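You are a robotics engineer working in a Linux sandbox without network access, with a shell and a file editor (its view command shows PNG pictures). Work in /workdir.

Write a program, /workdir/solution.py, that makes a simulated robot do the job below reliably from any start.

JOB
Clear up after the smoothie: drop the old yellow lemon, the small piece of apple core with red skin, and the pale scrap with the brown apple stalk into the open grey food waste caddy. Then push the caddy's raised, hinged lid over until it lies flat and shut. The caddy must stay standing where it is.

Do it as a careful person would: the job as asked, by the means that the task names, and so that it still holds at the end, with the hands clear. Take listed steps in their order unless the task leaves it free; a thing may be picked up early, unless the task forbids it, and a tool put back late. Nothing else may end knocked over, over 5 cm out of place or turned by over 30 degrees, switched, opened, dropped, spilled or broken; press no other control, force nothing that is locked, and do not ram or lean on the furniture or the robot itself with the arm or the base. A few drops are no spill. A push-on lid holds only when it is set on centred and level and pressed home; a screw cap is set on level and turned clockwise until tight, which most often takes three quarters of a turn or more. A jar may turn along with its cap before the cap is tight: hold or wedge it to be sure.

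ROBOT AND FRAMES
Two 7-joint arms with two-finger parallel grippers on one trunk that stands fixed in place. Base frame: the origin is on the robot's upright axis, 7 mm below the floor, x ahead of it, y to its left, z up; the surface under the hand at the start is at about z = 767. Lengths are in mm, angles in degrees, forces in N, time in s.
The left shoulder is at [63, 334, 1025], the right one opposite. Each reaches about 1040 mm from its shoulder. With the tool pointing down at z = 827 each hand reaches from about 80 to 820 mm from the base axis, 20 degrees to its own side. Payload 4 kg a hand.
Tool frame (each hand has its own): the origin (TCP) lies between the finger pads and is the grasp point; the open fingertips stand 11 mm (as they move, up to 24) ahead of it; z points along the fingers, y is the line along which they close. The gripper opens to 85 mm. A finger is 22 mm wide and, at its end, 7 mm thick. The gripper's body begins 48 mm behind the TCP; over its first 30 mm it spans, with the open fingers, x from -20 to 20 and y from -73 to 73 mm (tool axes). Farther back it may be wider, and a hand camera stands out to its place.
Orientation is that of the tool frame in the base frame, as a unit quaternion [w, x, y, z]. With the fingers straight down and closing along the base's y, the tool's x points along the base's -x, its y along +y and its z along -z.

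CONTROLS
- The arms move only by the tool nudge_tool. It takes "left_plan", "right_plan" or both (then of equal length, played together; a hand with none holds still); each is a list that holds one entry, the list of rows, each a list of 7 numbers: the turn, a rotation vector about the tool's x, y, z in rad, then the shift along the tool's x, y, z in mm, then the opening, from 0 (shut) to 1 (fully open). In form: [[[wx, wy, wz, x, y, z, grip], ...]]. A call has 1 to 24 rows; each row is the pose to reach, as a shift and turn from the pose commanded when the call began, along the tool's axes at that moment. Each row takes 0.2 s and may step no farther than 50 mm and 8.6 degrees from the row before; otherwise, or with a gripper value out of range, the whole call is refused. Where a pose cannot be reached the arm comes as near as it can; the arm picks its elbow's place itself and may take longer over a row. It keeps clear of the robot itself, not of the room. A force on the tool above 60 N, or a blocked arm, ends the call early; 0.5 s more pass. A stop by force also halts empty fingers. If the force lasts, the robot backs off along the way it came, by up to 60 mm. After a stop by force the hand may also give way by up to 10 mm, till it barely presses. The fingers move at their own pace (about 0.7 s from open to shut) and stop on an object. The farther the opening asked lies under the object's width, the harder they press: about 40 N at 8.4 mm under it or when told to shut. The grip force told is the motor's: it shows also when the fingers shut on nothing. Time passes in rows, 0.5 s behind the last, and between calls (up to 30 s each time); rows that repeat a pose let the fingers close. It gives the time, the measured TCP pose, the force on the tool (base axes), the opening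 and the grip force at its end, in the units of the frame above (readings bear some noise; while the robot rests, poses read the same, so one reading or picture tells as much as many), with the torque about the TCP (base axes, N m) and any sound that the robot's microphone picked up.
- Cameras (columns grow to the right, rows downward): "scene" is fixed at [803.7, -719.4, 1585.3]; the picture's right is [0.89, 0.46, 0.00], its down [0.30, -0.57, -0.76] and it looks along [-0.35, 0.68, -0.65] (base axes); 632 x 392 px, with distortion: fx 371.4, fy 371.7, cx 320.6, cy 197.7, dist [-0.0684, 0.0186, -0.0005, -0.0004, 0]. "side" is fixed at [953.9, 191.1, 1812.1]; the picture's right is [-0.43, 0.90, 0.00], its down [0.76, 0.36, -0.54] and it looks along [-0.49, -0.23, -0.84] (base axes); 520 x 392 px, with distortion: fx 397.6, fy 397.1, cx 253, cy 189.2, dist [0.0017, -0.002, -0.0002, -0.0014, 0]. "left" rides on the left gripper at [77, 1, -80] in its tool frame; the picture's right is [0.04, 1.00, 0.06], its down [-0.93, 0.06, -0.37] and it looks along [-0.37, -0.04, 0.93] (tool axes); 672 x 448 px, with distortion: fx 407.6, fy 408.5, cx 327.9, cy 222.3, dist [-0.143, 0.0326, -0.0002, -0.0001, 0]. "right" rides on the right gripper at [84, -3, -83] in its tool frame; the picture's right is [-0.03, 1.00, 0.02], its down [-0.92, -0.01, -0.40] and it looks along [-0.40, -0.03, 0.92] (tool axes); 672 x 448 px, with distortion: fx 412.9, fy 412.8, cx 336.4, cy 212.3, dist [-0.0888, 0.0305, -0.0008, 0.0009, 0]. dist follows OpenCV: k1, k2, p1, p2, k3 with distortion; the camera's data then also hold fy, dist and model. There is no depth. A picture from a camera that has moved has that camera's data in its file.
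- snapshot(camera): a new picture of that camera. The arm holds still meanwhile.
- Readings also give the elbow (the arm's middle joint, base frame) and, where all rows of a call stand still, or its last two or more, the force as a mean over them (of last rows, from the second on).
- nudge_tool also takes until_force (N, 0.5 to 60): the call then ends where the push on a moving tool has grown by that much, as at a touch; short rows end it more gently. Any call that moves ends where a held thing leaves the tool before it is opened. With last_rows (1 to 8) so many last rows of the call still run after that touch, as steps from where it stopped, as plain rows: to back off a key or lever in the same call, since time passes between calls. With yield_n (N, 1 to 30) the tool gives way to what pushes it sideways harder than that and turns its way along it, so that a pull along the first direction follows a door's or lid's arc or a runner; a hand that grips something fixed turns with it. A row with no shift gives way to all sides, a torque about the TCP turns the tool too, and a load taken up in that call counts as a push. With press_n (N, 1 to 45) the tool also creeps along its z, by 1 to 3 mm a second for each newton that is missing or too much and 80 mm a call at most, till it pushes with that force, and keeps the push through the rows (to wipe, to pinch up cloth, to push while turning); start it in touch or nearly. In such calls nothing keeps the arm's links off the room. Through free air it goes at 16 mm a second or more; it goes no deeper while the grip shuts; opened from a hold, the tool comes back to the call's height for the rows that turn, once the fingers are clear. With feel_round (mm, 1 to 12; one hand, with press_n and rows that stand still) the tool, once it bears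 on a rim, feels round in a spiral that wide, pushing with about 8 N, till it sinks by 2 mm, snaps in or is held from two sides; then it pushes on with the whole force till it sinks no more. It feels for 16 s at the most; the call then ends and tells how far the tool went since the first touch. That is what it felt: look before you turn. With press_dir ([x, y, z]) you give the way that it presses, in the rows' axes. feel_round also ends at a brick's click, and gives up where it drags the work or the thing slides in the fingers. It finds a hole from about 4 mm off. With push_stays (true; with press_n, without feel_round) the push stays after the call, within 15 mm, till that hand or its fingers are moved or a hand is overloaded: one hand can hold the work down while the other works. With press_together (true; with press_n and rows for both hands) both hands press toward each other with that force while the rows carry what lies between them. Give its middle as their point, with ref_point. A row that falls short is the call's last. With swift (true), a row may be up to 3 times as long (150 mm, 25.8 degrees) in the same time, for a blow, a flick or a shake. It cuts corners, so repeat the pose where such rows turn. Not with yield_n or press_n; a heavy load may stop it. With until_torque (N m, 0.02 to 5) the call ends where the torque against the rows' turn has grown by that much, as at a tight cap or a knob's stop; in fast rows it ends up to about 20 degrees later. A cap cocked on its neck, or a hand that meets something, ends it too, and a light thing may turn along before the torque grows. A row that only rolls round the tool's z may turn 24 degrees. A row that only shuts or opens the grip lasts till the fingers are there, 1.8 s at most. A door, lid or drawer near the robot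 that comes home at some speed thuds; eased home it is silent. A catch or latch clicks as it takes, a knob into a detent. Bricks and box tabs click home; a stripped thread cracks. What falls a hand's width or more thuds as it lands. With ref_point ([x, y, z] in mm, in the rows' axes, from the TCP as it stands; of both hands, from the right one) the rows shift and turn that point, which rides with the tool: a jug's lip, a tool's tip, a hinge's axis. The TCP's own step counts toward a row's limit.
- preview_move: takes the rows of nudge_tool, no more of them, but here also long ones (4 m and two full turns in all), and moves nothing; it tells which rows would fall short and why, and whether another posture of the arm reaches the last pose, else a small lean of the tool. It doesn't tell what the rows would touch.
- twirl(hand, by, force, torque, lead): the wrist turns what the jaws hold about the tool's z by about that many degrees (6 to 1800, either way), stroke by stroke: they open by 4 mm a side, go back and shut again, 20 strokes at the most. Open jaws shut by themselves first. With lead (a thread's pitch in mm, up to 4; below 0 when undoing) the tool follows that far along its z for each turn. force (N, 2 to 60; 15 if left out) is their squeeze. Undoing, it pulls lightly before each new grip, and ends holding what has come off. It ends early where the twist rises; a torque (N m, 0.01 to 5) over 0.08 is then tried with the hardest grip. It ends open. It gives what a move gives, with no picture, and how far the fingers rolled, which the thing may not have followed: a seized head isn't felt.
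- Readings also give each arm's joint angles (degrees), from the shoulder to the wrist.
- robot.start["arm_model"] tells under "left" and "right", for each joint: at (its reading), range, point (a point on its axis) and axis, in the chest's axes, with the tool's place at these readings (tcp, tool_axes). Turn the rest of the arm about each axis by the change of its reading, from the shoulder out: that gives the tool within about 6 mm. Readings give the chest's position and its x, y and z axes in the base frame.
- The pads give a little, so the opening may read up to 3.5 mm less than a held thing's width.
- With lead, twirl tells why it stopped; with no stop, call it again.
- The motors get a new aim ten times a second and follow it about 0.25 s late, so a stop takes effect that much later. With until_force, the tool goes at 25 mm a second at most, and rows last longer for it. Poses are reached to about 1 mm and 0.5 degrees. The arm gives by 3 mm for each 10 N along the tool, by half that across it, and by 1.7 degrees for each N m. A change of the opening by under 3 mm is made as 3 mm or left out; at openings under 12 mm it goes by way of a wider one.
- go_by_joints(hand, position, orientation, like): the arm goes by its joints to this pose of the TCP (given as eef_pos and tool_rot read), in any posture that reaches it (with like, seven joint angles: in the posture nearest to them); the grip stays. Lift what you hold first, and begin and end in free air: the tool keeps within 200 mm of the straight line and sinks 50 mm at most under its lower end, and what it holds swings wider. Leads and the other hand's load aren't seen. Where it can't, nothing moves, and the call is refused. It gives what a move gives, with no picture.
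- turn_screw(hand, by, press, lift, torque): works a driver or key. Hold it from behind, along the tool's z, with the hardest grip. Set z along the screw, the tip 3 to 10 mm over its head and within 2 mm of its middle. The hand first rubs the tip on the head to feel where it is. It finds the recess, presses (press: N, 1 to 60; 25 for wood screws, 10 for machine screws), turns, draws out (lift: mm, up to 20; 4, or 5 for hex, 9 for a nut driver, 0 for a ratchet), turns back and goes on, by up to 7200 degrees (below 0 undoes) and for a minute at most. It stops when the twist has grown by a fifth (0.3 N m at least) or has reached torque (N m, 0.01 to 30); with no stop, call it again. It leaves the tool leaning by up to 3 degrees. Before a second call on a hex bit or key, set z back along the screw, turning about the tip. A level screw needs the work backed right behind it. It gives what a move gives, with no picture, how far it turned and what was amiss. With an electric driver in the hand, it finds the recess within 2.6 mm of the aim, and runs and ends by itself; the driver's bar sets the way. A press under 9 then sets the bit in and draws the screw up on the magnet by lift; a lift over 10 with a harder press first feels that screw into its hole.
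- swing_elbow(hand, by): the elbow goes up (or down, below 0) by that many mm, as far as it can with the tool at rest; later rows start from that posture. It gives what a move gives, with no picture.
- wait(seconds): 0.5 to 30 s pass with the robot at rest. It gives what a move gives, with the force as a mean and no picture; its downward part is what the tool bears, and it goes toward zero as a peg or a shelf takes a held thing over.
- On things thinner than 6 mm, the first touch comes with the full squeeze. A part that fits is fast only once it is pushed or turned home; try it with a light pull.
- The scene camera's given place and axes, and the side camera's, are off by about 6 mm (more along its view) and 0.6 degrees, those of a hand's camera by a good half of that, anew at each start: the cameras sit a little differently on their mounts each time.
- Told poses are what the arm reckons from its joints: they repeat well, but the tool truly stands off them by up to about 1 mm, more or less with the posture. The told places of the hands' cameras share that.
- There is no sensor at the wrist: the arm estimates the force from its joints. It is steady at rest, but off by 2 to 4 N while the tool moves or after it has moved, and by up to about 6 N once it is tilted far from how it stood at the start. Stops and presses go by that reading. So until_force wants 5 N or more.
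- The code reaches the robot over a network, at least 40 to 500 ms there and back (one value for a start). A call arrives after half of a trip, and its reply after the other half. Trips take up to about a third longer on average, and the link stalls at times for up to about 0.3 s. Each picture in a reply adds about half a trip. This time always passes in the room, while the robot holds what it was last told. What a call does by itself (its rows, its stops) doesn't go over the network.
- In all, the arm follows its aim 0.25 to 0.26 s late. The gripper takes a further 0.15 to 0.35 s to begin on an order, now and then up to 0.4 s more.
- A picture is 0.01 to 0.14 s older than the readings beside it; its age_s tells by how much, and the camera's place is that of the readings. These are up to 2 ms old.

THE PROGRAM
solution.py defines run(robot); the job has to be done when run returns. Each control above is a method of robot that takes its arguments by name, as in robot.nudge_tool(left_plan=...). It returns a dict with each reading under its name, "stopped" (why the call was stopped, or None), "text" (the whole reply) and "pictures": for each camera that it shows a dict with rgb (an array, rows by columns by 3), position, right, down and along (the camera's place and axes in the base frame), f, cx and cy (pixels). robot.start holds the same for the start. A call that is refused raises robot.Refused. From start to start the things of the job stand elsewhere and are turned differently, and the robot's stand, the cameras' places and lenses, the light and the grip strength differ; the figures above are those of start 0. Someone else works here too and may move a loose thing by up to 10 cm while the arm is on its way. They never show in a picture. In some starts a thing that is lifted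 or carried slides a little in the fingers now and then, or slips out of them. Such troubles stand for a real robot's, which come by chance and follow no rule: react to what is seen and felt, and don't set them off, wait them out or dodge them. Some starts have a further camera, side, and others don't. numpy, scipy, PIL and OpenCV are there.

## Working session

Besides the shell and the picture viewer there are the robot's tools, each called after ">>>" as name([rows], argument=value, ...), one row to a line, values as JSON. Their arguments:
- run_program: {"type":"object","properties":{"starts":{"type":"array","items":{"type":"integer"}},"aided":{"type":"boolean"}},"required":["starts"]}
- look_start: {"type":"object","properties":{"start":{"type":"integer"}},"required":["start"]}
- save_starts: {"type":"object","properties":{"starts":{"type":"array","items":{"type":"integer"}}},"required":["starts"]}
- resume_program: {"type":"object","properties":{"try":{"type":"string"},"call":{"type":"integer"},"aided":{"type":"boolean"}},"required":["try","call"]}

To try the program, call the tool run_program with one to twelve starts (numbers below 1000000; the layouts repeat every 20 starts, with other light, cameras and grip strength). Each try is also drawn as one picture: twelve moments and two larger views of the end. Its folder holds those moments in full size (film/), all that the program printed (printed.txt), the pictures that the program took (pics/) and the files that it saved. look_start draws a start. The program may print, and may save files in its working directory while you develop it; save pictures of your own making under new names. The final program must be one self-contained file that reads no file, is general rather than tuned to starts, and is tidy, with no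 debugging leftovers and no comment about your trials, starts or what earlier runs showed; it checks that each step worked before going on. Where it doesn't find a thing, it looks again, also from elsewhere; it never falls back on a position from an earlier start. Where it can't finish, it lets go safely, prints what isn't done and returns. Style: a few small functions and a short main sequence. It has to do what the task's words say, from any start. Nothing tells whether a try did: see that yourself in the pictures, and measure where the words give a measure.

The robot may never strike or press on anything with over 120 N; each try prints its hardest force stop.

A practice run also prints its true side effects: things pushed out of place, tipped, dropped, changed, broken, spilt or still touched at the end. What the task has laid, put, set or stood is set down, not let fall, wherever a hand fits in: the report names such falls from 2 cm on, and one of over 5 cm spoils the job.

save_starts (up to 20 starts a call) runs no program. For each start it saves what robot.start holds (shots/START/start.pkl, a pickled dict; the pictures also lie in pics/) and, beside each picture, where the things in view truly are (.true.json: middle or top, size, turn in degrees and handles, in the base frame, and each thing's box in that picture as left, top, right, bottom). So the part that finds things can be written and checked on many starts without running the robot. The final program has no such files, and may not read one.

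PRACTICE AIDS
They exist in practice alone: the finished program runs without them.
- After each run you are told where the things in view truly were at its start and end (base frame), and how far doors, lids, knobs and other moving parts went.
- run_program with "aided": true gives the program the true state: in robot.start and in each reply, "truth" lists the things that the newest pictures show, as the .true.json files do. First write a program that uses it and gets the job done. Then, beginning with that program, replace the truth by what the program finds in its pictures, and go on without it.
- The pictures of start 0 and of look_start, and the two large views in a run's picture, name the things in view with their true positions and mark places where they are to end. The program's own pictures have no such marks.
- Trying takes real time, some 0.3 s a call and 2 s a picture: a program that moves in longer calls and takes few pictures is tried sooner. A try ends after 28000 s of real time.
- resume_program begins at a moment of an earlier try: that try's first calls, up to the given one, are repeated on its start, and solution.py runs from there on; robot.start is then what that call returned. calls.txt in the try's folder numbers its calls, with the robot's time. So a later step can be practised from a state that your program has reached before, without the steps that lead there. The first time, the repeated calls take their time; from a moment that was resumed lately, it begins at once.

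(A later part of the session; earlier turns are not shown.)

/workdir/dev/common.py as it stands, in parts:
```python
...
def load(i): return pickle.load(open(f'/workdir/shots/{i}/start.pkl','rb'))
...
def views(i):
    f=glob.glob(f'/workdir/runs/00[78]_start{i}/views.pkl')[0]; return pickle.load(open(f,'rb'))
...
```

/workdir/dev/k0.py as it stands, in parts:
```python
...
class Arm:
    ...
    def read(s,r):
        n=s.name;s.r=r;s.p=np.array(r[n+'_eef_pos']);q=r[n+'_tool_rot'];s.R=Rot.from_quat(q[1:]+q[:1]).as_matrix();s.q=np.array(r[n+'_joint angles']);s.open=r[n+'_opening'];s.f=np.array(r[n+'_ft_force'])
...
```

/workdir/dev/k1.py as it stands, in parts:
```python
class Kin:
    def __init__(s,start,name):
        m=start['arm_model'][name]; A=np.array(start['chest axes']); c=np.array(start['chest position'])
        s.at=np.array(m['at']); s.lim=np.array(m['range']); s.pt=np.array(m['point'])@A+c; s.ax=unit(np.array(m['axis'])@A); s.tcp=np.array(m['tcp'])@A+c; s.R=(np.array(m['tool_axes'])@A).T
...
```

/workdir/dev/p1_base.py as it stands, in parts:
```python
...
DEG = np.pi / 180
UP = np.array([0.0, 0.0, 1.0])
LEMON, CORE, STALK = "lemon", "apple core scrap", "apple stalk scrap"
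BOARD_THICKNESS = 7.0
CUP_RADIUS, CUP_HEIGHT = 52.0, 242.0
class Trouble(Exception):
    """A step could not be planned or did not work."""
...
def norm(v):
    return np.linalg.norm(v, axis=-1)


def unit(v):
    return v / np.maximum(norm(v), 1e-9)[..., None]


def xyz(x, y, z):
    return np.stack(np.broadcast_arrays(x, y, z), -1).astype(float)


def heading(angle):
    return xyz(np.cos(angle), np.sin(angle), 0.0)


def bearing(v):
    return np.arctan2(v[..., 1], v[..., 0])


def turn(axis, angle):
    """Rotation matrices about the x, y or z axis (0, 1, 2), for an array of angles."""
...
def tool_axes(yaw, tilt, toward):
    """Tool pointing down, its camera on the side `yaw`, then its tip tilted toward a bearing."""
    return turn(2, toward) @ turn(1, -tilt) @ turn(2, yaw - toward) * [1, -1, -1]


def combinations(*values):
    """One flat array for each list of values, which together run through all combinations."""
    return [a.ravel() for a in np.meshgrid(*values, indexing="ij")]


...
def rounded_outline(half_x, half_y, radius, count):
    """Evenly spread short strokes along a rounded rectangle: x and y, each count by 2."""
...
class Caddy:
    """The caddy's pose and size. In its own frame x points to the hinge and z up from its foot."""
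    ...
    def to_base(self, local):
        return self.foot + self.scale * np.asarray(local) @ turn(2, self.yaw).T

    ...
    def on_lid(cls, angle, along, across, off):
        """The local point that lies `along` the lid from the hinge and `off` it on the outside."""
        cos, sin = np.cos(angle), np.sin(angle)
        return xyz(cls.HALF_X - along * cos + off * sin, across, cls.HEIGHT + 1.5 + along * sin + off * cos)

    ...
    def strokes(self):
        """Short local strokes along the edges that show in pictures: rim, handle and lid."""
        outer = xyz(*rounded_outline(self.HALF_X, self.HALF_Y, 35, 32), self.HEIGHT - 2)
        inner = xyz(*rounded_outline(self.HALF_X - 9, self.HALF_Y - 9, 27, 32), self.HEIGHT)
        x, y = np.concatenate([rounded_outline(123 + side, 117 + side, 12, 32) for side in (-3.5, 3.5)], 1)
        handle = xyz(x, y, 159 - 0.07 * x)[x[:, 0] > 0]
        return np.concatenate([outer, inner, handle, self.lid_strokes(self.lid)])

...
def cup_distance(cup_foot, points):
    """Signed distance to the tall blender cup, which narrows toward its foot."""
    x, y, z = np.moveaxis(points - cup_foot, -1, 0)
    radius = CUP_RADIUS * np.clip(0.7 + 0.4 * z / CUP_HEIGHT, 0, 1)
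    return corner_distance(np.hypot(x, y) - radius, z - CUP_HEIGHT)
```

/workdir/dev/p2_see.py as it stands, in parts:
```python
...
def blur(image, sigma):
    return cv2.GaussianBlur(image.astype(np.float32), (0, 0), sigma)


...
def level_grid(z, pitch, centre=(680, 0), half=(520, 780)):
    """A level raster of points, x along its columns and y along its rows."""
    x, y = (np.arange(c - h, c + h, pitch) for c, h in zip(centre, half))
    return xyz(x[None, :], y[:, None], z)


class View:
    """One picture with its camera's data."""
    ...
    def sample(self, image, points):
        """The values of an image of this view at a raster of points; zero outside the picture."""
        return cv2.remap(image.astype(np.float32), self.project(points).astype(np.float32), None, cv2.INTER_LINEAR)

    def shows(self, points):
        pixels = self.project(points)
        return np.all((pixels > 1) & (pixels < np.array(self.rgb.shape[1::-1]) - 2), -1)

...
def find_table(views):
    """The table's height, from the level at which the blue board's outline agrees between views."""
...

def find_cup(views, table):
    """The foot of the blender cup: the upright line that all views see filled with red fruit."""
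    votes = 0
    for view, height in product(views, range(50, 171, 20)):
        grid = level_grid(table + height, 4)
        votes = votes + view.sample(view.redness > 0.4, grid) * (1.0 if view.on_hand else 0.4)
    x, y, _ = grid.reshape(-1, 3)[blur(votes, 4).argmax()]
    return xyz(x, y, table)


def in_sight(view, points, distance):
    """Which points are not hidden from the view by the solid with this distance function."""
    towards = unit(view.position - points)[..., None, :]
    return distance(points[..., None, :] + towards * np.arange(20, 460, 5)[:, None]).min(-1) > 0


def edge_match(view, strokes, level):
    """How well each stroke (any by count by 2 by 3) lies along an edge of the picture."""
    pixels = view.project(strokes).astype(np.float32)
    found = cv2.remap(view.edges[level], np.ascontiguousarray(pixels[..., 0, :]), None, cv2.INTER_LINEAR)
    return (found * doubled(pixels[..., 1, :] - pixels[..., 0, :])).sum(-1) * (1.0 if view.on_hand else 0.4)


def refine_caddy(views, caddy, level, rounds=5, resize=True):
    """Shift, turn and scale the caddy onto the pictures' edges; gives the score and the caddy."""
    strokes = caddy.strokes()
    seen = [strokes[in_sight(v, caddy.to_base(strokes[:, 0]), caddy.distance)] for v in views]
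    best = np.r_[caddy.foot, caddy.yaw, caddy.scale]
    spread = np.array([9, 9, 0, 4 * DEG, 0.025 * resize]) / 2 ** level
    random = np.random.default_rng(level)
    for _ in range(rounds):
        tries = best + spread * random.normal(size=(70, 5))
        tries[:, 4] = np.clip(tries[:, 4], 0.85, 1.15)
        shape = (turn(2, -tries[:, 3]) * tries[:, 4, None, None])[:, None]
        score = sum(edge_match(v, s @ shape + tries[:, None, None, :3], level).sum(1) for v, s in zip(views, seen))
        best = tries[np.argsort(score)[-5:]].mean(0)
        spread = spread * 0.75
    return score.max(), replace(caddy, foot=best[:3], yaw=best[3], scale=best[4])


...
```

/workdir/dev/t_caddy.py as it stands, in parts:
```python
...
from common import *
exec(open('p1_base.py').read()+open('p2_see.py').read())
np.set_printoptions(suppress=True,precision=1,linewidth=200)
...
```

```bash
cd /workdir/dev; python3 - <<'E'
s=open('p2_see.py').read()
a=s.index('def find_cup'); b=s.index('def in_sight')
s=s[:a]+s[b:]
a=s.index('def refine_caddy')
s=s[:a]+'''def find_cup(views, table):
    """The foot of the blender cup: an upright column of red fruit under a round rim."""
    votes = 0
    for view in views:
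        red = [view.sample(view.redness > 0.35, level_grid(table + h, 4)) for h in range(50, 151, 20)]
        votes = votes + blur(np.mean(red, 0), 3) ** 2 * (1.0 if view.on_hand else 0.5)
    rough = level_grid(table, 4).reshape(-1, 3)[votes.argmax()]
    feet = level_grid(table, 2, rough[:2], (18, 18)).reshape(-1, 3)
    rim = xyz(*rounded_outline(47, 47, 46.9, 40), CUP_HEIGHT - 3)
    return feet[sum(edge_match(v, feet[:, None, None] + rim, 1).sum(1) for v in views).argmax()]


'''+s[a:]
open('p2_see.py','w').write(s)
E
cat > t_cup.py <<'E'
import time,sys
from common import *
exec(open('p1_base.py').read()+open('p2_see.py').read())
np.set_printoptions(suppress=True,precision=1,linewidth=200)
G=pickle.load(open('gt.pkl','rb')); tiles=[]
for i in range(20):
    g,T=G[i]; V,_=views(i+40)
    cam=lambda n:{'R':'right','L':'left'}.get(n[0],n.strip('0'))
    W={n:View(cam(n),V[n]) for n in V}
    z=find_table([W[n] for n in ['L1','L2','L3']]); cup=find_cup([W[n] for n in ['0left','0right','R1','R2','L1','L2','scene']],z)
    print(i,'z %.1f'%(z-g[4]),'cup',cup[:2]-T.get('tall blender cup',{'centre':{0:[562,323],16:[706,156]}.get(i,[0,0])})['centre'][:2],end=' | ')
    row=[]
    for n in [CORE,STALK]:
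        c=T[n]['centre']; v=W['L2']; gr=level_grid(c[2],.8,c[:2],(40,40))[:100,:100]
        row+=[v.sample(v.rgb,gr).astype(np.uint8),cv2.applyColorMap(np.clip(v.sample(v.warmth,gr)*160+128,0,255).astype(np.uint8),cv2.COLORMAP_JET)[...,::-1]]
    tiles.append(np.hstack(row))
cv2.imwrite('a.png',np.vstack([np.hstack(tiles[i:i+4]) for i in range(0,20,4)])[:,:,::-1])
E
python3 t_cup.py
```

```text
0 z -1.5 cup [-2. -1.] | 1 z 2.0 cup [598. 434.] | 2 z -8.0 cup [666. 428.] | 3 z 5.0 cup [588. 382.] | 4 z 3.0 cup [532. 462.] | 5 z -1.0 cup [658. 396.] | 6 z -3.0 cup [786. 254.] | 7 z 3.0 cup [708. 200.] | 8 z 11.0 cup [696. 214.] | 9 z 3.0 cup [712. 414.] | 10 z 6.5 cup [3. 0.] | 11 z -3.5 cup [704. 322.] | 12 z -9.0 cup [129. 158.] | 13 z 2.0 cup [-6. -1.] | 14 z 6.0 cup [748. 336.] | 15 z 10.5 cup [630. 444.] | 16 z -2.0 cup [0. 0.] | 17 z 1.0 cup [-1. -1.] | 18 z -5.0 cup [652. 302.] | 19 z 10.5 cup [592. 376.] | 
```

View /workdir/dev/a.png

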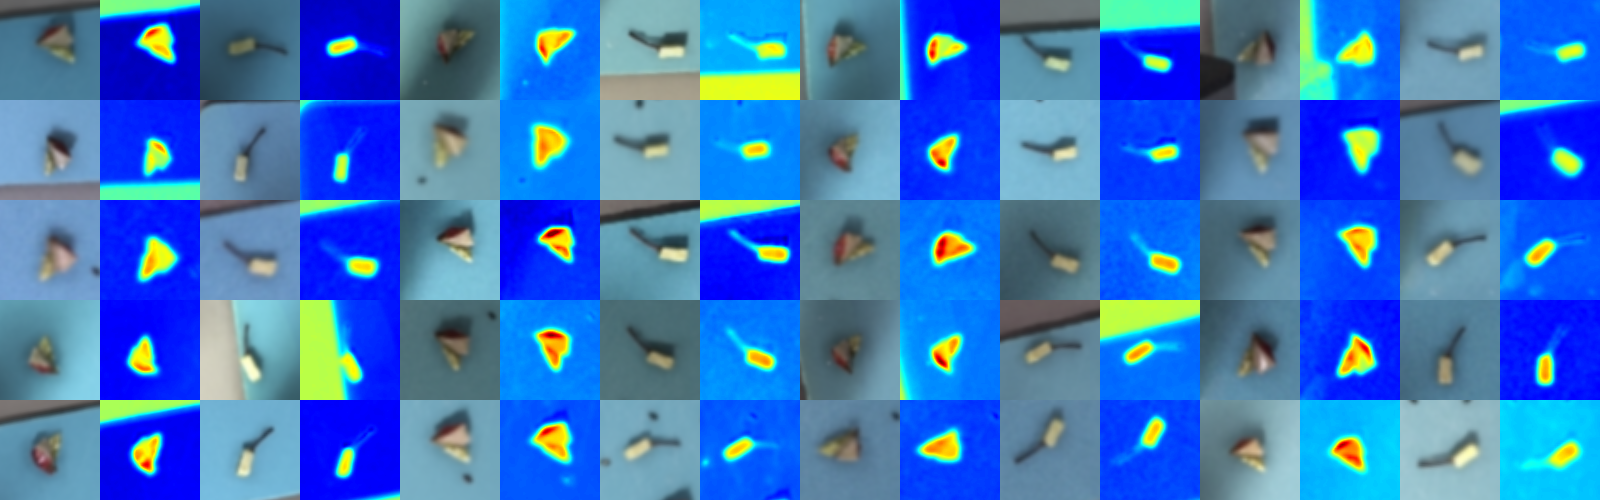

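```bash
cd /workdir/dev; python3 - <<'E'
s=open('p2_see.py').read()
a=s.index('def find_cup'); b=s.index('def refine_caddy')
s=s[:a]+'''def find_cup(views, table):
    """The foot of the blender cup: an upright column of red fruit under a round rim."""
    columns = [blur(np.mean([v.sample(v.redness > 0.35, level_grid(table + h, 4)) for h in range(40, 161, 20)], 0), 3)
               for v in views]
    votes = np.sort(np.square(columns), 0)[:-1].sum(0)
    rough = level_grid(table, 4).reshape(-1, 3)[votes.argmax()]
    feet = level_grid(table, 2, rough[:2], (18, 18)).reshape(-1, 3)
    rim = xyz(*rounded_outline(47, 47, 46.9, 40), CUP_HEIGHT - 3)
    return feet[sum(edge_match(v, feet[:, None, None] + rim, 1).sum(1) for v in views).argmax()]


'''+s[b:]
open('p2_see.py','w').write(s)
E
cat > p3_items.py <<'E'
# ---------------------------------------------------------------- finding the lemon and the scraps

@dataclass
class Item:
    """A thing to throw away: the spot on which it lies, and its outline relative to that spot."""
    name: str
    spot: np.ndarray
    outline: np.ndarray
    area: float
    on_board: bool

    def span(self, yaw):
        """For jaws parallel to each yaw: the width between them, and where along them each touches."""
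        along, across = heading(yaw) @ self.outline.T, heading(yaw + np.pi / 2) @ self.outline.T
        weights = np.exp(np.array([across, -across]) / 1.5)
        return np.ptp(across, axis=-1), (weights * along).sum(-1) / weights.sum(-1)


def disc(radius):
    return cv2.getStructuringElement(cv2.MORPH_ELLIPSE, (2 * int(radius) + 1,) * 2)


def grown(mask, radius):
    return cv2.dilate(mask.astype(np.uint8), disc(radius)) > 0


def shrunk(mask, radius):
    return ~grown(~mask, radius)


def blobs(mask, least, most, margin):
    """For each patch of a fitting pixel count: a window round it, and its convex hull in that window."""
    _, labels, stats, _ = cv2.connectedComponentsWithStats(mask.astype(np.uint8))
    for label, (left, top, width, height, count) in enumerate(stats):
        if label and least <= count <= most:
            window = np.s_[max(top - margin, 0):top + height + margin, max(left - margin, 0):left + width + margin]
            patch = (labels[window] == label).astype(np.uint8)
            yield window, cv2.fillConvexPoly(patch, cv2.convexHull(cv2.findNonZero(patch)), 1) > 0


def surface(table, on_board):
    return table + BOARD_THICKNESS * on_board


def find_lemons(view, table, **region):
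    """Yellow ovals of a lemon's size, corrected for the slant at which they are seen."""
    grid = level_grid(table + 28, 2, **region)
    yellow = (view.warmth - view.redness > 0.65) & (view.redness > -0.15) & (view.redness < 0.6)
    for window, patch in blobs(view.sample(yellow, grid) > 0.5, 450, 1800, 8):
        points = grid[window][patch]
        middle = points.mean(0)
        slant = (middle - view.position)[:2] / (middle - view.position)[2]
        variances, axes = np.linalg.eigh(np.cov(points[:, :2].T) - np.outer(slant, slant) * 28 ** 2 / 4)
        short, long = 2 * np.sqrt(np.maximum(variances, 0))
        around = grid[window][grown(patch, 4) & ~patch][None]
        if 22 < short < 37 and long < 52 and view.shows(around).all():
            on_board = view.sample(view.blue, around).mean() > 0.5
            outline = heading(np.arange(0, 360, 5) * DEG) * [long, short, 0] @ turn(2, -bearing(axes[:, 1]))
            yield Item(LEMON, xyz(*middle[:2], surface(table, on_board)), outline, np.pi * short * long, on_board)


def background(image, size):
    return cv2.medianBlur(np.clip(image * 100 + 128.5, 0, 255).astype(np.uint8), size) / 100 - 1.28


def find_scraps(view, table, **region):
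    """Small patches of pale flesh or red skin that lie by themselves on the board or the table."""
    grid = level_grid(table + BOARD_THICKNESS + 4, 1, **region)
    warmth, redness, lightness, blue = (view.sample(image, grid) for image in
                                        (view.warmth, view.redness, view.lightness, view.blue))
    yellowness = warmth - redness
    board = background(blue, 61) > 0.5
    flesh = (yellowness - background(yellowness, 61) > 0.1) & (blue < 0.5)
    skin = (redness - np.maximum(background(redness, 61), 0.1) > 0.2)
    island = shrunk(grown(blue > 0.5, 18), 20) & (warmth - background(warmth, 61) > 0.45)
    mask = grown(shrunk(flesh | skin | island, 2), 2)
    for window, patch in blobs(shrunk(grown(mask, 3), 3), 70, 900, 20):
        points = grid[window][patch]
        around = grown(patch, 16) & ~grown(patch, 5)
        on_board = board[window][patch].mean() > 0.5
        middle = points.mean(0)
        if (view.shows(grid[window][around]).all() and norm(points - middle).max() < 28
                and flesh[window][patch].sum() > 40):
            ray = middle - view.position
            spot = middle + ray * (surface(table, on_board) + 6 - middle[2]) / ray[2] - 6 * UP
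            outline = grid[window][patch & ~shrunk(patch, 1)] - middle
            yield Item(CORE if len(points) > 310 else STALK, spot, outline, len(points), on_board)


E
cat > p4_arm.py <<'E'
# ---------------------------------------------------------------- the arms

UPPER_ARM, FOREARM, HAND, WIDEST = 420.8, 314.4, 309.5, 85.0
JOINT_LOW = np.array([-170, -120, -170, 16, -170, -113, -165]) * DEG
JOINT_HIGH = np.array([170, 120, 170, 140, 170, 113, 165]) * DEG
JOINT_SIGNS = {"left": np.array([-1, 1, 1, 1, 1, 1, 1]), "right": np.array([1, 1, -1, 1, -1, 1, -1])}


def fingertip(opening):
    """How far the fingertips stand ahead of the TCP."""
    return np.sqrt(57.15 ** 2 - (opening / 2 - 5.2) ** 2) - 33.15


def tip_depth(axes, opening):
    """How far the lowest corner of the fingertips lies under the TCP."""
    down = abs(axes[..., 2, :])
    return down[..., 0] * 11 + down[..., 1] * (opening / 2 + 7) + down[..., 2] * fingertip(opening)


def hand_balls(opening, load=None):
    """Balls (x, y, z, radius in the tool frame) that cover wrist, cameras, fingers and load."""
    tip, half = fingertip(opening), opening / 2
    wrist = [(0, 0, z, r) for z, r in ((-270, 55), (-230, 48), (-195, 47), (-160, 47), (-125, 45), (-95, 42))]
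    fittings = [(-50, 0, -122, 22), (58, 0, -155, 22), (58, 0, -110, 14), (88, 0, -97, 24), (0, 0, -68, 24)]
    side = [(58, 30, -155, 22), (0, 41 + half / 4, -85, 24), (0, 41 + half / 4, -62, 24),
            (0, half + 17, tip - 57, 20), (0, half + 9, tip - 40, 15), (0, half + 4, tip - 20, 12),
            (6, half + 3, tip - 5, 6), (-6, half + 3, tip - 5, 6)]
    held = {None: [], LEMON: [(14, 0, 4, 32), (-14, 0, 4, 32)]}.get(load, [(16, 0, 20, 22), (-16, 0, 20, 22)])
    return np.array(wrist + fittings + side + [(x, -y, z, r) for x, y, z, r in side] + held, float)


def within_range(joints):
    return np.all((joints > JOINT_LOW) & (joints < JOINT_HIGH), -1)


class Arm:
    """One arm: its model, its last readings and its moves."""

    def __init__(self, robot, name):
        self.robot, self.name = robot, name
        self.side = 1 if name == "left" else -1
        self.shoulder = np.array(robot.start["chest position"]) + [60, 330 * self.side, 0]
        self.grip, self.load, self.heard = WIDEST, None, ""
        self.note(robot.start)

    def forward(self, joints):
        """Elbow, wrist, TCP and tool axes for arrays of joint angles."""
        q = np.moveaxis(joints, -1, 0)
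        upper = turn(2, q[0]) @ turn(1, q[1])
        fore = upper @ turn(2, q[2]) @ turn(1, q[3])
        axes = fore @ turn(2, q[4]) @ turn(1, q[5]) @ turn(2, q[6]) * [-1, -1, 1]
        elbow = self.shoulder + UPPER_ARM * upper[..., 2]
        wrist = elbow + FOREARM * fore[..., 2]
        return elbow, wrist, wrist + HAND * axes[..., 2], axes

    def inverse(self, tcp, axes, swing=0.0):
        """Joint angles for arrays of poses; `swing` is the third joint, which leans the elbow."""
        reach = tcp - HAND * axes[..., 2] - self.shoulder
        q4 = np.arccos(np.clip((norm(reach) ** 2 - UPPER_ARM ** 2 - FOREARM ** 2) / (2 * UPPER_ARM * FOREARM), -1, 1))
        q3 = swing + 0 * q4
        ahead, aside = FOREARM * np.sin(q4) * np.cos(q3), FOREARM * np.sin(q4) * np.sin(q3)
        radial = np.sqrt(np.maximum(norm(reach[..., :2]) ** 2 - aside ** 2, 1))
        q1 = bearing(reach) - np.arctan2(aside, radial)
        q2 = np.arctan2(radial, reach[..., 2]) - np.arctan2(ahead, UPPER_ARM + FOREARM * np.cos(q4))
        rest = np.swapaxes(turn(2, q1) @ turn(1, q2) @ turn(2, q3) @ turn(1, q4), -1, -2) @ axes * [-1, -1, 1]
        flip = np.where(rest[..., 0, 2] < 0, -1, 1)
        q5 = np.arctan2(flip * rest[..., 1, 2], flip * rest[..., 0, 2])
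        q7 = np.arctan2(flip * rest[..., 2, 1], -flip * rest[..., 2, 0])
        return np.stack([q1, q2, q3, q4, q5, flip * np.arccos(np.clip(rest[..., 2, 2], -1, 1)), q7], -1)

    def balls(self, joints, hand):
        """Centres and radii of balls that cover the links and the given hand."""
        elbow, wrist, tcp, axes = self.forward(joints)
        links = np.concatenate([np.linspace(self.shoulder, elbow, 8, axis=-2)[..., 3:, :],
                                np.linspace(elbow, wrist, 7, axis=-2)[..., 1:, :]], -2)
        centres = np.concatenate([links, tcp[..., None, :] + hand[:, :3] @ np.swapaxes(axes, -1, -2)], -2)
        return centres, np.r_[54, 54, 54, 64, 75, 64, 52, 48, 48, 55, 62, hand[:, 3]]

    def note(self, reply):
        w, x, y, z = reply[f"{self.name}_tool_rot"]
        self.axes = Rotation.from_quat([x, y, z, w]).as_matrix()
        self.tcp = np.array(reply[f"{self.name}_eef_pos"], float)
        self.joints = np.array(reply[f"{self.name}_joint angles"]) * JOINT_SIGNS[self.name] * DEG
        self.opening = float(np.clip(reply[f"{self.name}_opening"], 0, WIDEST))
        self.heard += " ".join(line for line in reply["text"].splitlines() if line.startswith("heard"))
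        return reply["stopped"]

    def nudge(self, rows, **options):
        plan = [[[*map(float, row), float(self.grip / WIDEST)] for row in rows]]
        return self.note(self.robot.nudge_tool(**{f"{self.name}_plan": plan}, **options))

    def slide(self, tcp, axes=None, step=20, **options):
        """Move the tool along a straight line; gives the reason if the move was stopped."""
        shift = (tcp - self.tcp) @ self.axes
        twist = np.zeros(3) if axes is None else Rotation.from_matrix(self.axes.T @ axes).as_rotvec()
        count = int(np.clip(np.ceil(max(norm(shift) / step, norm(twist) / (5 * DEG))), 1, 24))
        return self.nudge([np.r_[twist, shift] * (i + 1) / count for i in range(count)], **options)

    def set_grip(self, opening):
        self.grip = np.clip(opening, 0, WIDEST)
        self.nudge(np.zeros((3, 6)))

    def swing_to(self, joints):
        """Go straight through joint space, in pieces short enough for the tool to stay on course."""
        pieces = int(np.ceil(max(abs(joints - self.joints)[:6].max() / (50 * DEG), 1)))
        for between in np.linspace(self.joints, joints, pieces + 1)[1:]:
            _, _, tcp, axes = self.forward(between)
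            stopped = self.note(self.robot.go_by_joints(
                hand=self.name, position=tcp.tolist(), like=(between * JOINT_SIGNS[self.name] / DEG).tolist(),
                orientation=np.roll(Rotation.from_matrix(axes).as_quat(), 1).tolist()))
            if stopped:
                raise Trouble(stopped)

    def look(self):
        return take_view(self.robot, self.name)


def take_view(robot, camera):
    return View(camera, robot.snapshot(camera=camera)["pictures"][camera])


E
cat > p5_plan.py <<'E'
# ---------------------------------------------------------------- planning

CLUTTER_HEIGHT = 120.0
SWINGS = np.array([0, -30, 30, -60, 60]) * DEG


@dataclass
class Scene:
    """What is known of the table and what stands on it."""
    arms: list
    table: float
    cup: np.ndarray
    caddy: Caddy
    items: dict = field(default_factory=dict)

    def other(self, arm):
        return self.arms[arm is self.arms[0]]

    def distance(self, points):
        return np.minimum(self.caddy.distance(points), cup_distance(self.cup, points))

    def clearance(self, arm, joints, hand):
        """The least gap between the arm and the caddy, the cup or the other arm, for each posture."""
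        centres, radii = arm.balls(joints, hand)
        gaps = self.distance(centres)
        other = self.other(arm)
        elbow, wrist, tcp, _ = other.forward(other.joints)
        for point in (elbow, (elbow + wrist) / 2, wrist, 0.3 * wrist + 0.7 * tcp):
            gaps = np.minimum(gaps, norm(centres - point) - 120)
        return (gaps - radii).min(-1)


@dataclass
class Reach:
    """A straight stroke of the tool, from a posture in free air to the place of the work."""
    cost: float
    joints: np.ndarray
    begin: np.ndarray
    end: np.ndarray
    axes: np.ndarray


def best_reach(scene, arm, begin, end, axes, cost, hand, least_gap, end_scene=None):
    """The cheapest of many strokes that the arm can follow with room to spare, or None.

    With `end_scene` the stroke changes the scene, so only its two ends have to be clear.
    """
    index, swing = combinations(np.arange(len(cost)), SWINGS)
    joints = arm.inverse(end[index], axes[index], swing)
    index, swing = index[within_range(joints)], swing[within_range(joints)]
    order = np.argsort(cost[index] + 0.5 * abs(swing))
    best = None
    for batch in np.array_split(order, len(order) // 1500 + 1):
        i, base = index[batch], cost[index[batch]] + 0.5 * abs(swing[batch])
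        if not len(i) or best and best.cost < base[0]:
            break
        joints = arm.inverse(np.linspace(begin[i], end[i], 6), axes[i], swing[batch])
        if end_scene:
            gaps = np.array([scene.clearance(arm, joints[0], hand), end_scene.clearance(arm, joints[-1], hand)])
        else:
            gaps = scene.clearance(arm, joints, hand)
        fine = within_range(joints).all(0) & (np.ptp(joints, axis=0).max(-1) < 50 * DEG) & (gaps.min(0) > least_gap)
        total = (base + (np.maximum(35 - gaps.min(0), 0) / 15) ** 2 + (np.maximum(45 - gaps[0], 0) / 30) ** 2
                 + 0.15 * abs(joints[0] - arm.joints).max(-1) + 3 * np.maximum(28 * DEG - joints[..., 3].min(0), 0))
        k = np.where(fine, total, np.inf).argmin()
        if fine[k] and (best is None or total[k] < best.cost):
            best = Reach(total[k], joints[0, k], begin[i[k]], end[i[k]], axes[i[k]])
    return best


def jaw_opening(item):
    return {LEMON: WIDEST, CORE: 56.0, STALK: 50.0}[item.name]


def plan_grasp(scene, arm, item):
    """Take the item across a narrow side with the hand as upright as reach and room allow."""
    rolls = [0, -12, 12, -24, 24] if item.name == LEMON else [0]
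    yaw, pitch, roll, steep = combinations(np.arange(0, 360, 6) * DEG, np.arange(-30, 63, 3) * DEG,
                                           np.array(rolls) * DEG, [1, 0])
    axes = turn(2, yaw) @ turn(1, -pitch) @ turn(0, roll) * [1, -1, -1]
    width, touches = item.span(yaw)
    cost = (2.5 * abs(touches[0] - touches[1]) / np.maximum(width, 20) + (pitch / (36 * DEG)) ** 2
            + (roll / (18 * DEG)) ** 2 + 0.1 * (1 - steep))
    if item.name == LEMON:
        cost += 8 * (width / width.min() - 1)
        end = item.spot + UP * np.maximum(31, tip_depth(axes, 60) + 7)[:, None]
    else:
        cost += 1.5 * (width / width.min() - 1)
        corner = axes @ [0, 0, fingertip(15)] - 11 * np.sign(pitch)[:, None] * axes[..., 0]
        lead = np.sign(pitch) * np.interp(abs(pitch) / DEG, [0, 15, 30, 60], [11, 10, 3.5, -3.5])
        end = item.spot - corner + heading(yaw) * (touches.mean(0) / 2 - lead)[:, None]
    begin = end + 125 * unit(steep[:, None] * UP - axes[..., 2])
    return best_reach(scene, arm, begin, end, axes, cost, hand_balls(jaw_opening(item)), 7)


def release_opening(name):
    return 74.0 if name == LEMON else 50.0


def plan_drop(scene, arm, name):
    """Lower the item into the caddy, as deep as the hand fits."""
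    caddy = scene.caddy
    x, y, depth, yaw, tilt, toward = combinations(
        [-30, -10, 10], [-30, 0, 30], [70, 45, 20, 0], np.arange(0, 360, 22.5) * DEG + caddy.yaw,
        np.arange(0, 50, 8) * DEG, np.arange(-60, 61, 30) * DEG + bearing(caddy.foot - arm.shoulder))
    end = caddy.to_base(xyz(x, y, caddy.HEIGHT - depth))
    begin = caddy.to_base(xyz(x, y, caddy.HEIGHT + 85))
    cost = (70 - depth) / 70 + (tilt / (45 * DEG)) ** 2 + np.hypot(x, y) / 100
    return best_reach(scene, arm, begin, end, tool_axes(yaw, tilt, toward), cost,
                      hand_balls(release_opening(name), name), 16)


def plan_set_down(scene, arm, item, grasp, spots):
    """Set the item down, as it lay, on a bare spot from which the other arm can take it."""
    other = scene.other(arm)
    spots = spots[scene.distance(spots + 150 * UP) > 90]
    stretch = np.maximum(*(norm((spots - a.shoulder)[:, :2]) for a in scene.arms))
    stretch += 2 * np.maximum(170 - scene.distance(spots + 150 * UP), 0)
    plans, tried = [], []
    for spot in spots[np.argsort(stretch)]:
        if len(plans) > 4 or len(tried) > 25 or any(norm(spot - t) < 50 for t in tried):
            continue
        tried.append(spot)
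        turns = turn(2, np.arange(-90, 91, 15) * DEG)
        end = spot + turns @ (grasp.end - item.spot)
        reach = best_reach(scene, arm, end + 125 * UP, end, turns @ grasp.axes, np.zeros(len(end)),
                           hand_balls(jaw_opening(item), item.name), 20)
        if reach:
            laid = replace(item, spot=spot, outline=item.outline @ grasp.axes @ reach.axes.T)
            regrasp = plan_grasp(scene, other, laid)
            if regrasp:
                plans.append((reach.cost + regrasp.cost, reach, laid))
    if not plans:
        raise Trouble("no bare spot lies within reach of both arms")
    return min(plans, key=lambda plan: plan[0])[1:]


def plan_push(scene, arm):
    """Push the back of the lid near its top with the shut fingers, so that it goes over."""
    caddy = scene.caddy
    across, yaw, tilt, toward = combinations([0, -50, 50], np.arange(0, 360, 30) * DEG + caddy.yaw,
                                             np.arange(0, 71, 7) * DEG, np.arange(0, 360, 15) * DEG)
    axes = tool_axes(yaw, tilt, toward)
    goal = max(caddy.lid - 30 * DEG, 8 * DEG)
    begin = caddy.to_base(caddy.on_lid(caddy.lid, 158, across, 70))
    end = caddy.to_base(caddy.on_lid(goal, 158, across, 20))
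    cost = abs(across) / 200 + (tilt / (60 * DEG)) ** 2 + 0.5 * axes[..., 2] @ heading(caddy.yaw)
    return best_reach(scene, arm, *(tip - fingertip(0) * axes[..., 2] for tip in (begin, end)), axes, cost,
                      hand_balls(0), 15, replace(scene, caddy=replace(caddy, lid=goal - 12 * DEG)))


def plan_press(scene, arm, along):
    """Come down on the lowered lid with the shut fingers, this far from its hinge."""
    yaw, tilt = combinations(np.arange(0, 360, 10) * DEG, np.arange(0, 50, 4) * DEG)
    axes = tool_axes(yaw, tilt, yaw)
    corner = axes @ [0, 0, fingertip(0)] - 11 * np.sign(tilt)[:, None] * axes[..., 0]
    end = scene.caddy.to_base(Caddy.on_lid(0, along, 0, 10)) - corner
    return best_reach(scene, arm, end + 90 * UP, end + 35 * UP, axes, (tilt / (30 * DEG)) ** 2, hand_balls(0), 10)


def plan_route(scene, arm, goal):
    """Postures on the way to `goal` that keep clear of everything, found by refining random detours."""
    hand = hand_balls(arm.opening, arm.load)
    least_gap = min(25, scene.clearance(arm, np.array([arm.joints, goal]), hand).min() - 4)

    def judge(vias):
        corners = np.concatenate([0 * vias[:, :1] + arm.joints, vias, 0 * vias[:, :1] + goal], 1)
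        joints = np.linspace(corners[:, :-1], corners[:, 1:], 16, axis=2).reshape(len(vias), -1, 7)
        gaps = scene.clearance(arm, joints, hand)
        _, wrist, tcp, _ = arm.forward(joints)
        height = np.minimum(tcp[..., 2], wrist[..., 2] - 120) - scene.table
        floor = min(CLUTTER_HEIGHT, height[0, 0] - 10, height[0, -1] - 10)
        risk = (np.maximum(65 - gaps, 0) / 15) ** 2 + (np.maximum(CLUTTER_HEIGHT + 50 - height, 0) / 30) ** 2
        if arm.load:
            risk += np.maximum(110 - norm((tcp - scene.cup)[..., :2]), 0) / 20 + np.maximum(height - 200, 0) / 200
        steps = norm(np.diff(tcp, axis=1)) + 100 * norm(np.diff(joints, axis=1))
        fault = np.maximum(least_gap - gaps.min(1), 0) + np.maximum(floor - height.min(1), 0)
        return (steps * (1 + (risk[:, 1:] + risk[:, :-1]) / 2)).sum(1) + 300 * fault, fault

    straight = np.linspace(arm.joints, goal, 4)[None, 1:3]
    (straight_cost,), (straight_fault,) = judge(straight)
    random = np.random.default_rng(0)
    kept = straight
    for spread in np.geomspace(0.5, 0.04, 12):
        noise = random.normal(size=(250, 2, 7)) + random.normal(size=(250, 1, 7))
        noise *= spread * random.random((250, 1, 1)) * [1, 1, 0.5, 1, 0.5, 1, 0.7]
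        vias = np.concatenate([kept, np.clip(random.choice(kept, 250) + noise, JOINT_LOW, JOINT_HIGH)])
        cost, fault = judge(vias)
        kept = vias[np.argsort(cost)[:12]]
    if not straight_fault and straight_cost < 1.15 * cost.min():
        return [goal]
    if fault[cost.argmin()] > 2:
        raise Trouble(f"no clear way for the {arm.name} arm")
    return [*kept[0], goal]


E
cat > t_plan.py <<'E'
import time,sys,types
from common import *
exec(''.join(open(f).read() for f in ['p1_base.py','p2_see.py','p3_items.py','p4_arm.py','p5_plan.py']))
np.set_printoptions(suppress=True,precision=0,linewidth=200)
G=pickle.load(open('gt.pkl','rb'))
def d(r): return '   --   ' if r is None else '%4.1f/%2.0f '%(r.cost,np.arccos(-r.axes[2,2]*.99999)/DEG)
for i in range(int(sys.argv[1]),20,2):
    g,T=G[i]; V,_=views(i+40); t=time.time()
    cam=lambda n:{'R':'right','L':'left'}.get(n[0],n.strip('0'))
    W={n:View(cam(n),V[n]) for n in V}
    cup=find_cup([W[n] for n in ['0left','0right','R1','R2','L1','L2','scene']],g[4])
    rb=types.SimpleNamespace(start=load(i)); arms=[Arm(rb,'left'),Arm(rb,'right')]
    for a in arms: a.joints=a.inverse(xyz(350,600*a.side,1380),tool_axes(-.4*a.side,.7,-.4*a.side))
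    sc=Scene(arms,g[4],cup,Caddy(xyz(g[0],g[1],g[4]),g[2],g[3]))
    its=[x for n in ['L2','L1','L3','0left'] for f in (find_lemons,find_scraps) for x in f(W[n],g[4])]
    out=f'{i:2d} cup {cup[:2]}'; t=time.time()
    for n in (LEMON,CORE,STALK):
        it=[x for x in its if norm(x.spot[:2]-T[n]['centre'][:2])<25][0]; sc.items[n]=it
        out+=' | %s %3d'%(it.name[6:8],it.area)+''.join(d(plan_grasp(sc,a,it)) for a in arms)
    out+=' | drop'+''.join(d(plan_drop(sc,a,n)) for n in (LEMON,CORE) for a in arms)+'| push'+''.join(d(plan_push(sc,a)) for a in arms)+d(plan_press(replace(sc,caddy=replace(sc.caddy,lid=0)),arms[1],145))
    print(out,'%.0fs'%(time.time()-t),flush=True)
E
export OMP_NUM_THREADS=1 OPENBLAS_NUM_THREADS=1; (python3 t_plan.py 0 & python3 t_plan.py 1; wait) | sort -n
```

```text
 0 cup [548. 346.] |  3459 0.3/ 0  0.5/12  | co 566 1.0/18  1.0/21  | st 241 0.4/ 0  0.7/18  | drop 1.6/16  1.4/ 8  1.3/16  1.2/ 8 | push 1.9/56  0.2/ 7  0.3/ 0  10s
 1 cup [606. 434.] |  3098 0.4/ 0  0.7/15  | co 510 0.5/ 0  1.9/27  | st 271 0.7/ 0  5.1/60  | drop 2.2/24  1.8/16  1.7/24  1.3/16 | push   --    0.6/28  0.3/ 0  11s
 2 cup [662. 416.] |  3340 0.3/ 0  0.4/ 0  | co 493 0.2/ 0  1.9/30  | st 185 1.6/39  4.3/60  | drop 1.9/24  1.4/ 8  1.8/24  1.3/ 8 | push 1.4/42  0.1/21  0.3/ 0  11s
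 3 cup [590. 384.] |  3084 1.0/21  1.0/18  | co 473 0.4/12  1.6/27  | st 231 0.4/ 0  3.2/39  | drop 1.6/16  1.3/ 8  1.6/16  1.2/ 8 | push 1.0/42  0.4/14  0.3/ 0  9s
 4 cup [532. 460.] |  3745 0.5/15  0.4/ 0  | co 425 0.2/ 0  3.8/57  | st 225 0.4/ 0  1.2/21  | drop   --    1.7/ 8  4.4/32  1.5/ 8 | push 0.3/21  0.2/14  0.3/ 0  16s
 5 cup [666. 416.] |  4022 0.5/12  1.6/12  | co 683 1.9/39    --    | st 266 0.5/18    --    | drop 1.3/ 8  1.3/ 8  1.2/ 8  1.2/ 8 | push 0.4/21  0.3/14  0.4/ 0  9s
 6 cup [784. 252.] |  2798 1.6/32  1.9/29  | co 455 2.2/33  2.4/42  | st 205 3.4/51    --    | drop 4.7/48  1.3/ 8  4.2/48  1.3/ 8 | push 0.6/49  0.3/14  0.2/ 0  7s
 7 cup [708. 200.] |  3152 0.4/ 0  0.4/ 0  | co 684 1.2/27  1.4/30  | co 346 2.8/45  1.9/33  | drop   --    2.2/ 0    --    1.8/ 0 | push 0.6/42  0.1/14  0.2/ 0  12s
 8 cup [698. 218.] |  3781 0.3/ 0  0.4/ 0  | co 720 2.4/42  3.0/54  | co 351 3.4/51  1.8/39  | drop   --    2.0/16    --    1.8/ 8 | push 0.4/35  0.2/14  0.2/ 0  12s
 9 cup [724. 398.] |  3188 0.3/ 0  0.3/ 0  | co 524 0.6/18  2.2/48  | st 274 0.8/24  1.9/42  | drop 2.6/24  2.1/ 0  2.5/24  1.7/ 0 | push 0.4/28  0.1/14  0.3/ 0  15s
10 cup [610. 372.] |  3665 0.2/ 3  0.4/ 0  | co 587 0.7/24  2.7/45  | co 315 0.3/ 3  0.9/27  | drop   --    1.8/24    --    1.6/24 | push 0.8/56  0.7/35  0.6/20  6s
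11 cup [700. 322.] |  3135 0.5/ 0  0.8/12  | co 639 1.0/18  2.3/42  | co 318 2.1/21  3.9/42  | drop 1.2/ 8  1.2/ 8  1.2/ 8  1.1/ 8 | push 1.4/42  0.6/21  0.3/ 0  8s
12 cup [710. 422.] |  3629 0.4/ 0  0.4/ 0  | co 446 0.4/ 3  0.6/15  | st 211 0.4/ 0  0.5/ 0  | drop 3.3/48  1.2/ 8  3.2/48  1.1/ 8 | push   --    0.1/21  0.2/ 0  6s
13 cup [508. 464.] |  3659 0.3/ 0  0.4/ 0  | co 610 1.0/15  5.3/60  | st 296 0.4/ 9  1.8/39  | drop 1.9/24  1.5/ 0  1.7/24  1.2/ 0 | push 0.4/28  0.2/14  0.3/ 4  11s
14 cup [752. 338.] |  4047 0.4/ 9  0.4/ 0  | co 467 1.3/15  2.4/39  | st 273 1.3/33  3.5/45  | drop 2.9/40  1.7/ 8  2.7/40  1.4/ 8 | push 0.5/35  0.5/28  0.2/ 0  11s
15 cup [638. 452.] |  3523 0.2/ 0  1.8/32  | co 673 0.8/ 0  3.2/54  | st 284 1.8/ 9  3.7/42  | drop   --    1.9/16    --    1.6/16 | push 0.3/21  0.2/14  0.3/ 0  16s
16 cup [706. 156.] |  3207 0.3/ 0  0.3/ 0  | co 518 2.7/42  2.6/33  | st 225 4.3/45  4.0/36  | drop 2.4/24  1.6/ 0  2.2/32  1.4/ 0 | push 0.5/28  0.1/14  0.2/ 0  11s
17 cup [632. 216.] |  3787 0.3/ 0  0.3/ 0  | co 658 1.6/30  1.6/42  | st 276 1.0/27  2.9/33  | drop   --    1.9/16  4.8/48  1.5/16 | push 1.1/56  0.2/ 7  0.2/ 0  8s
18 cup [652. 300.] |  3896 0.3/ 0  0.4/ 0  | co 605 1.7/36  4.2/57  | co 313 1.2/24  3.0/42  | drop 5.4/48  1.5/ 8  4.0/48  1.4/ 8 | push 3.5/70  4.2/49  0.3/ 8  7s
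19 cup [594. 378.] |  3018 0.2/ 0  0.7/21  | co 525 0.4/ 0  0.7/18  | co 348 0.6/21  3.5/48  | drop 2.1/24  1.5/ 8  2.1/24  1.4/16 | push 1.1/49  1.2/21  0.3/ 0  9s
```

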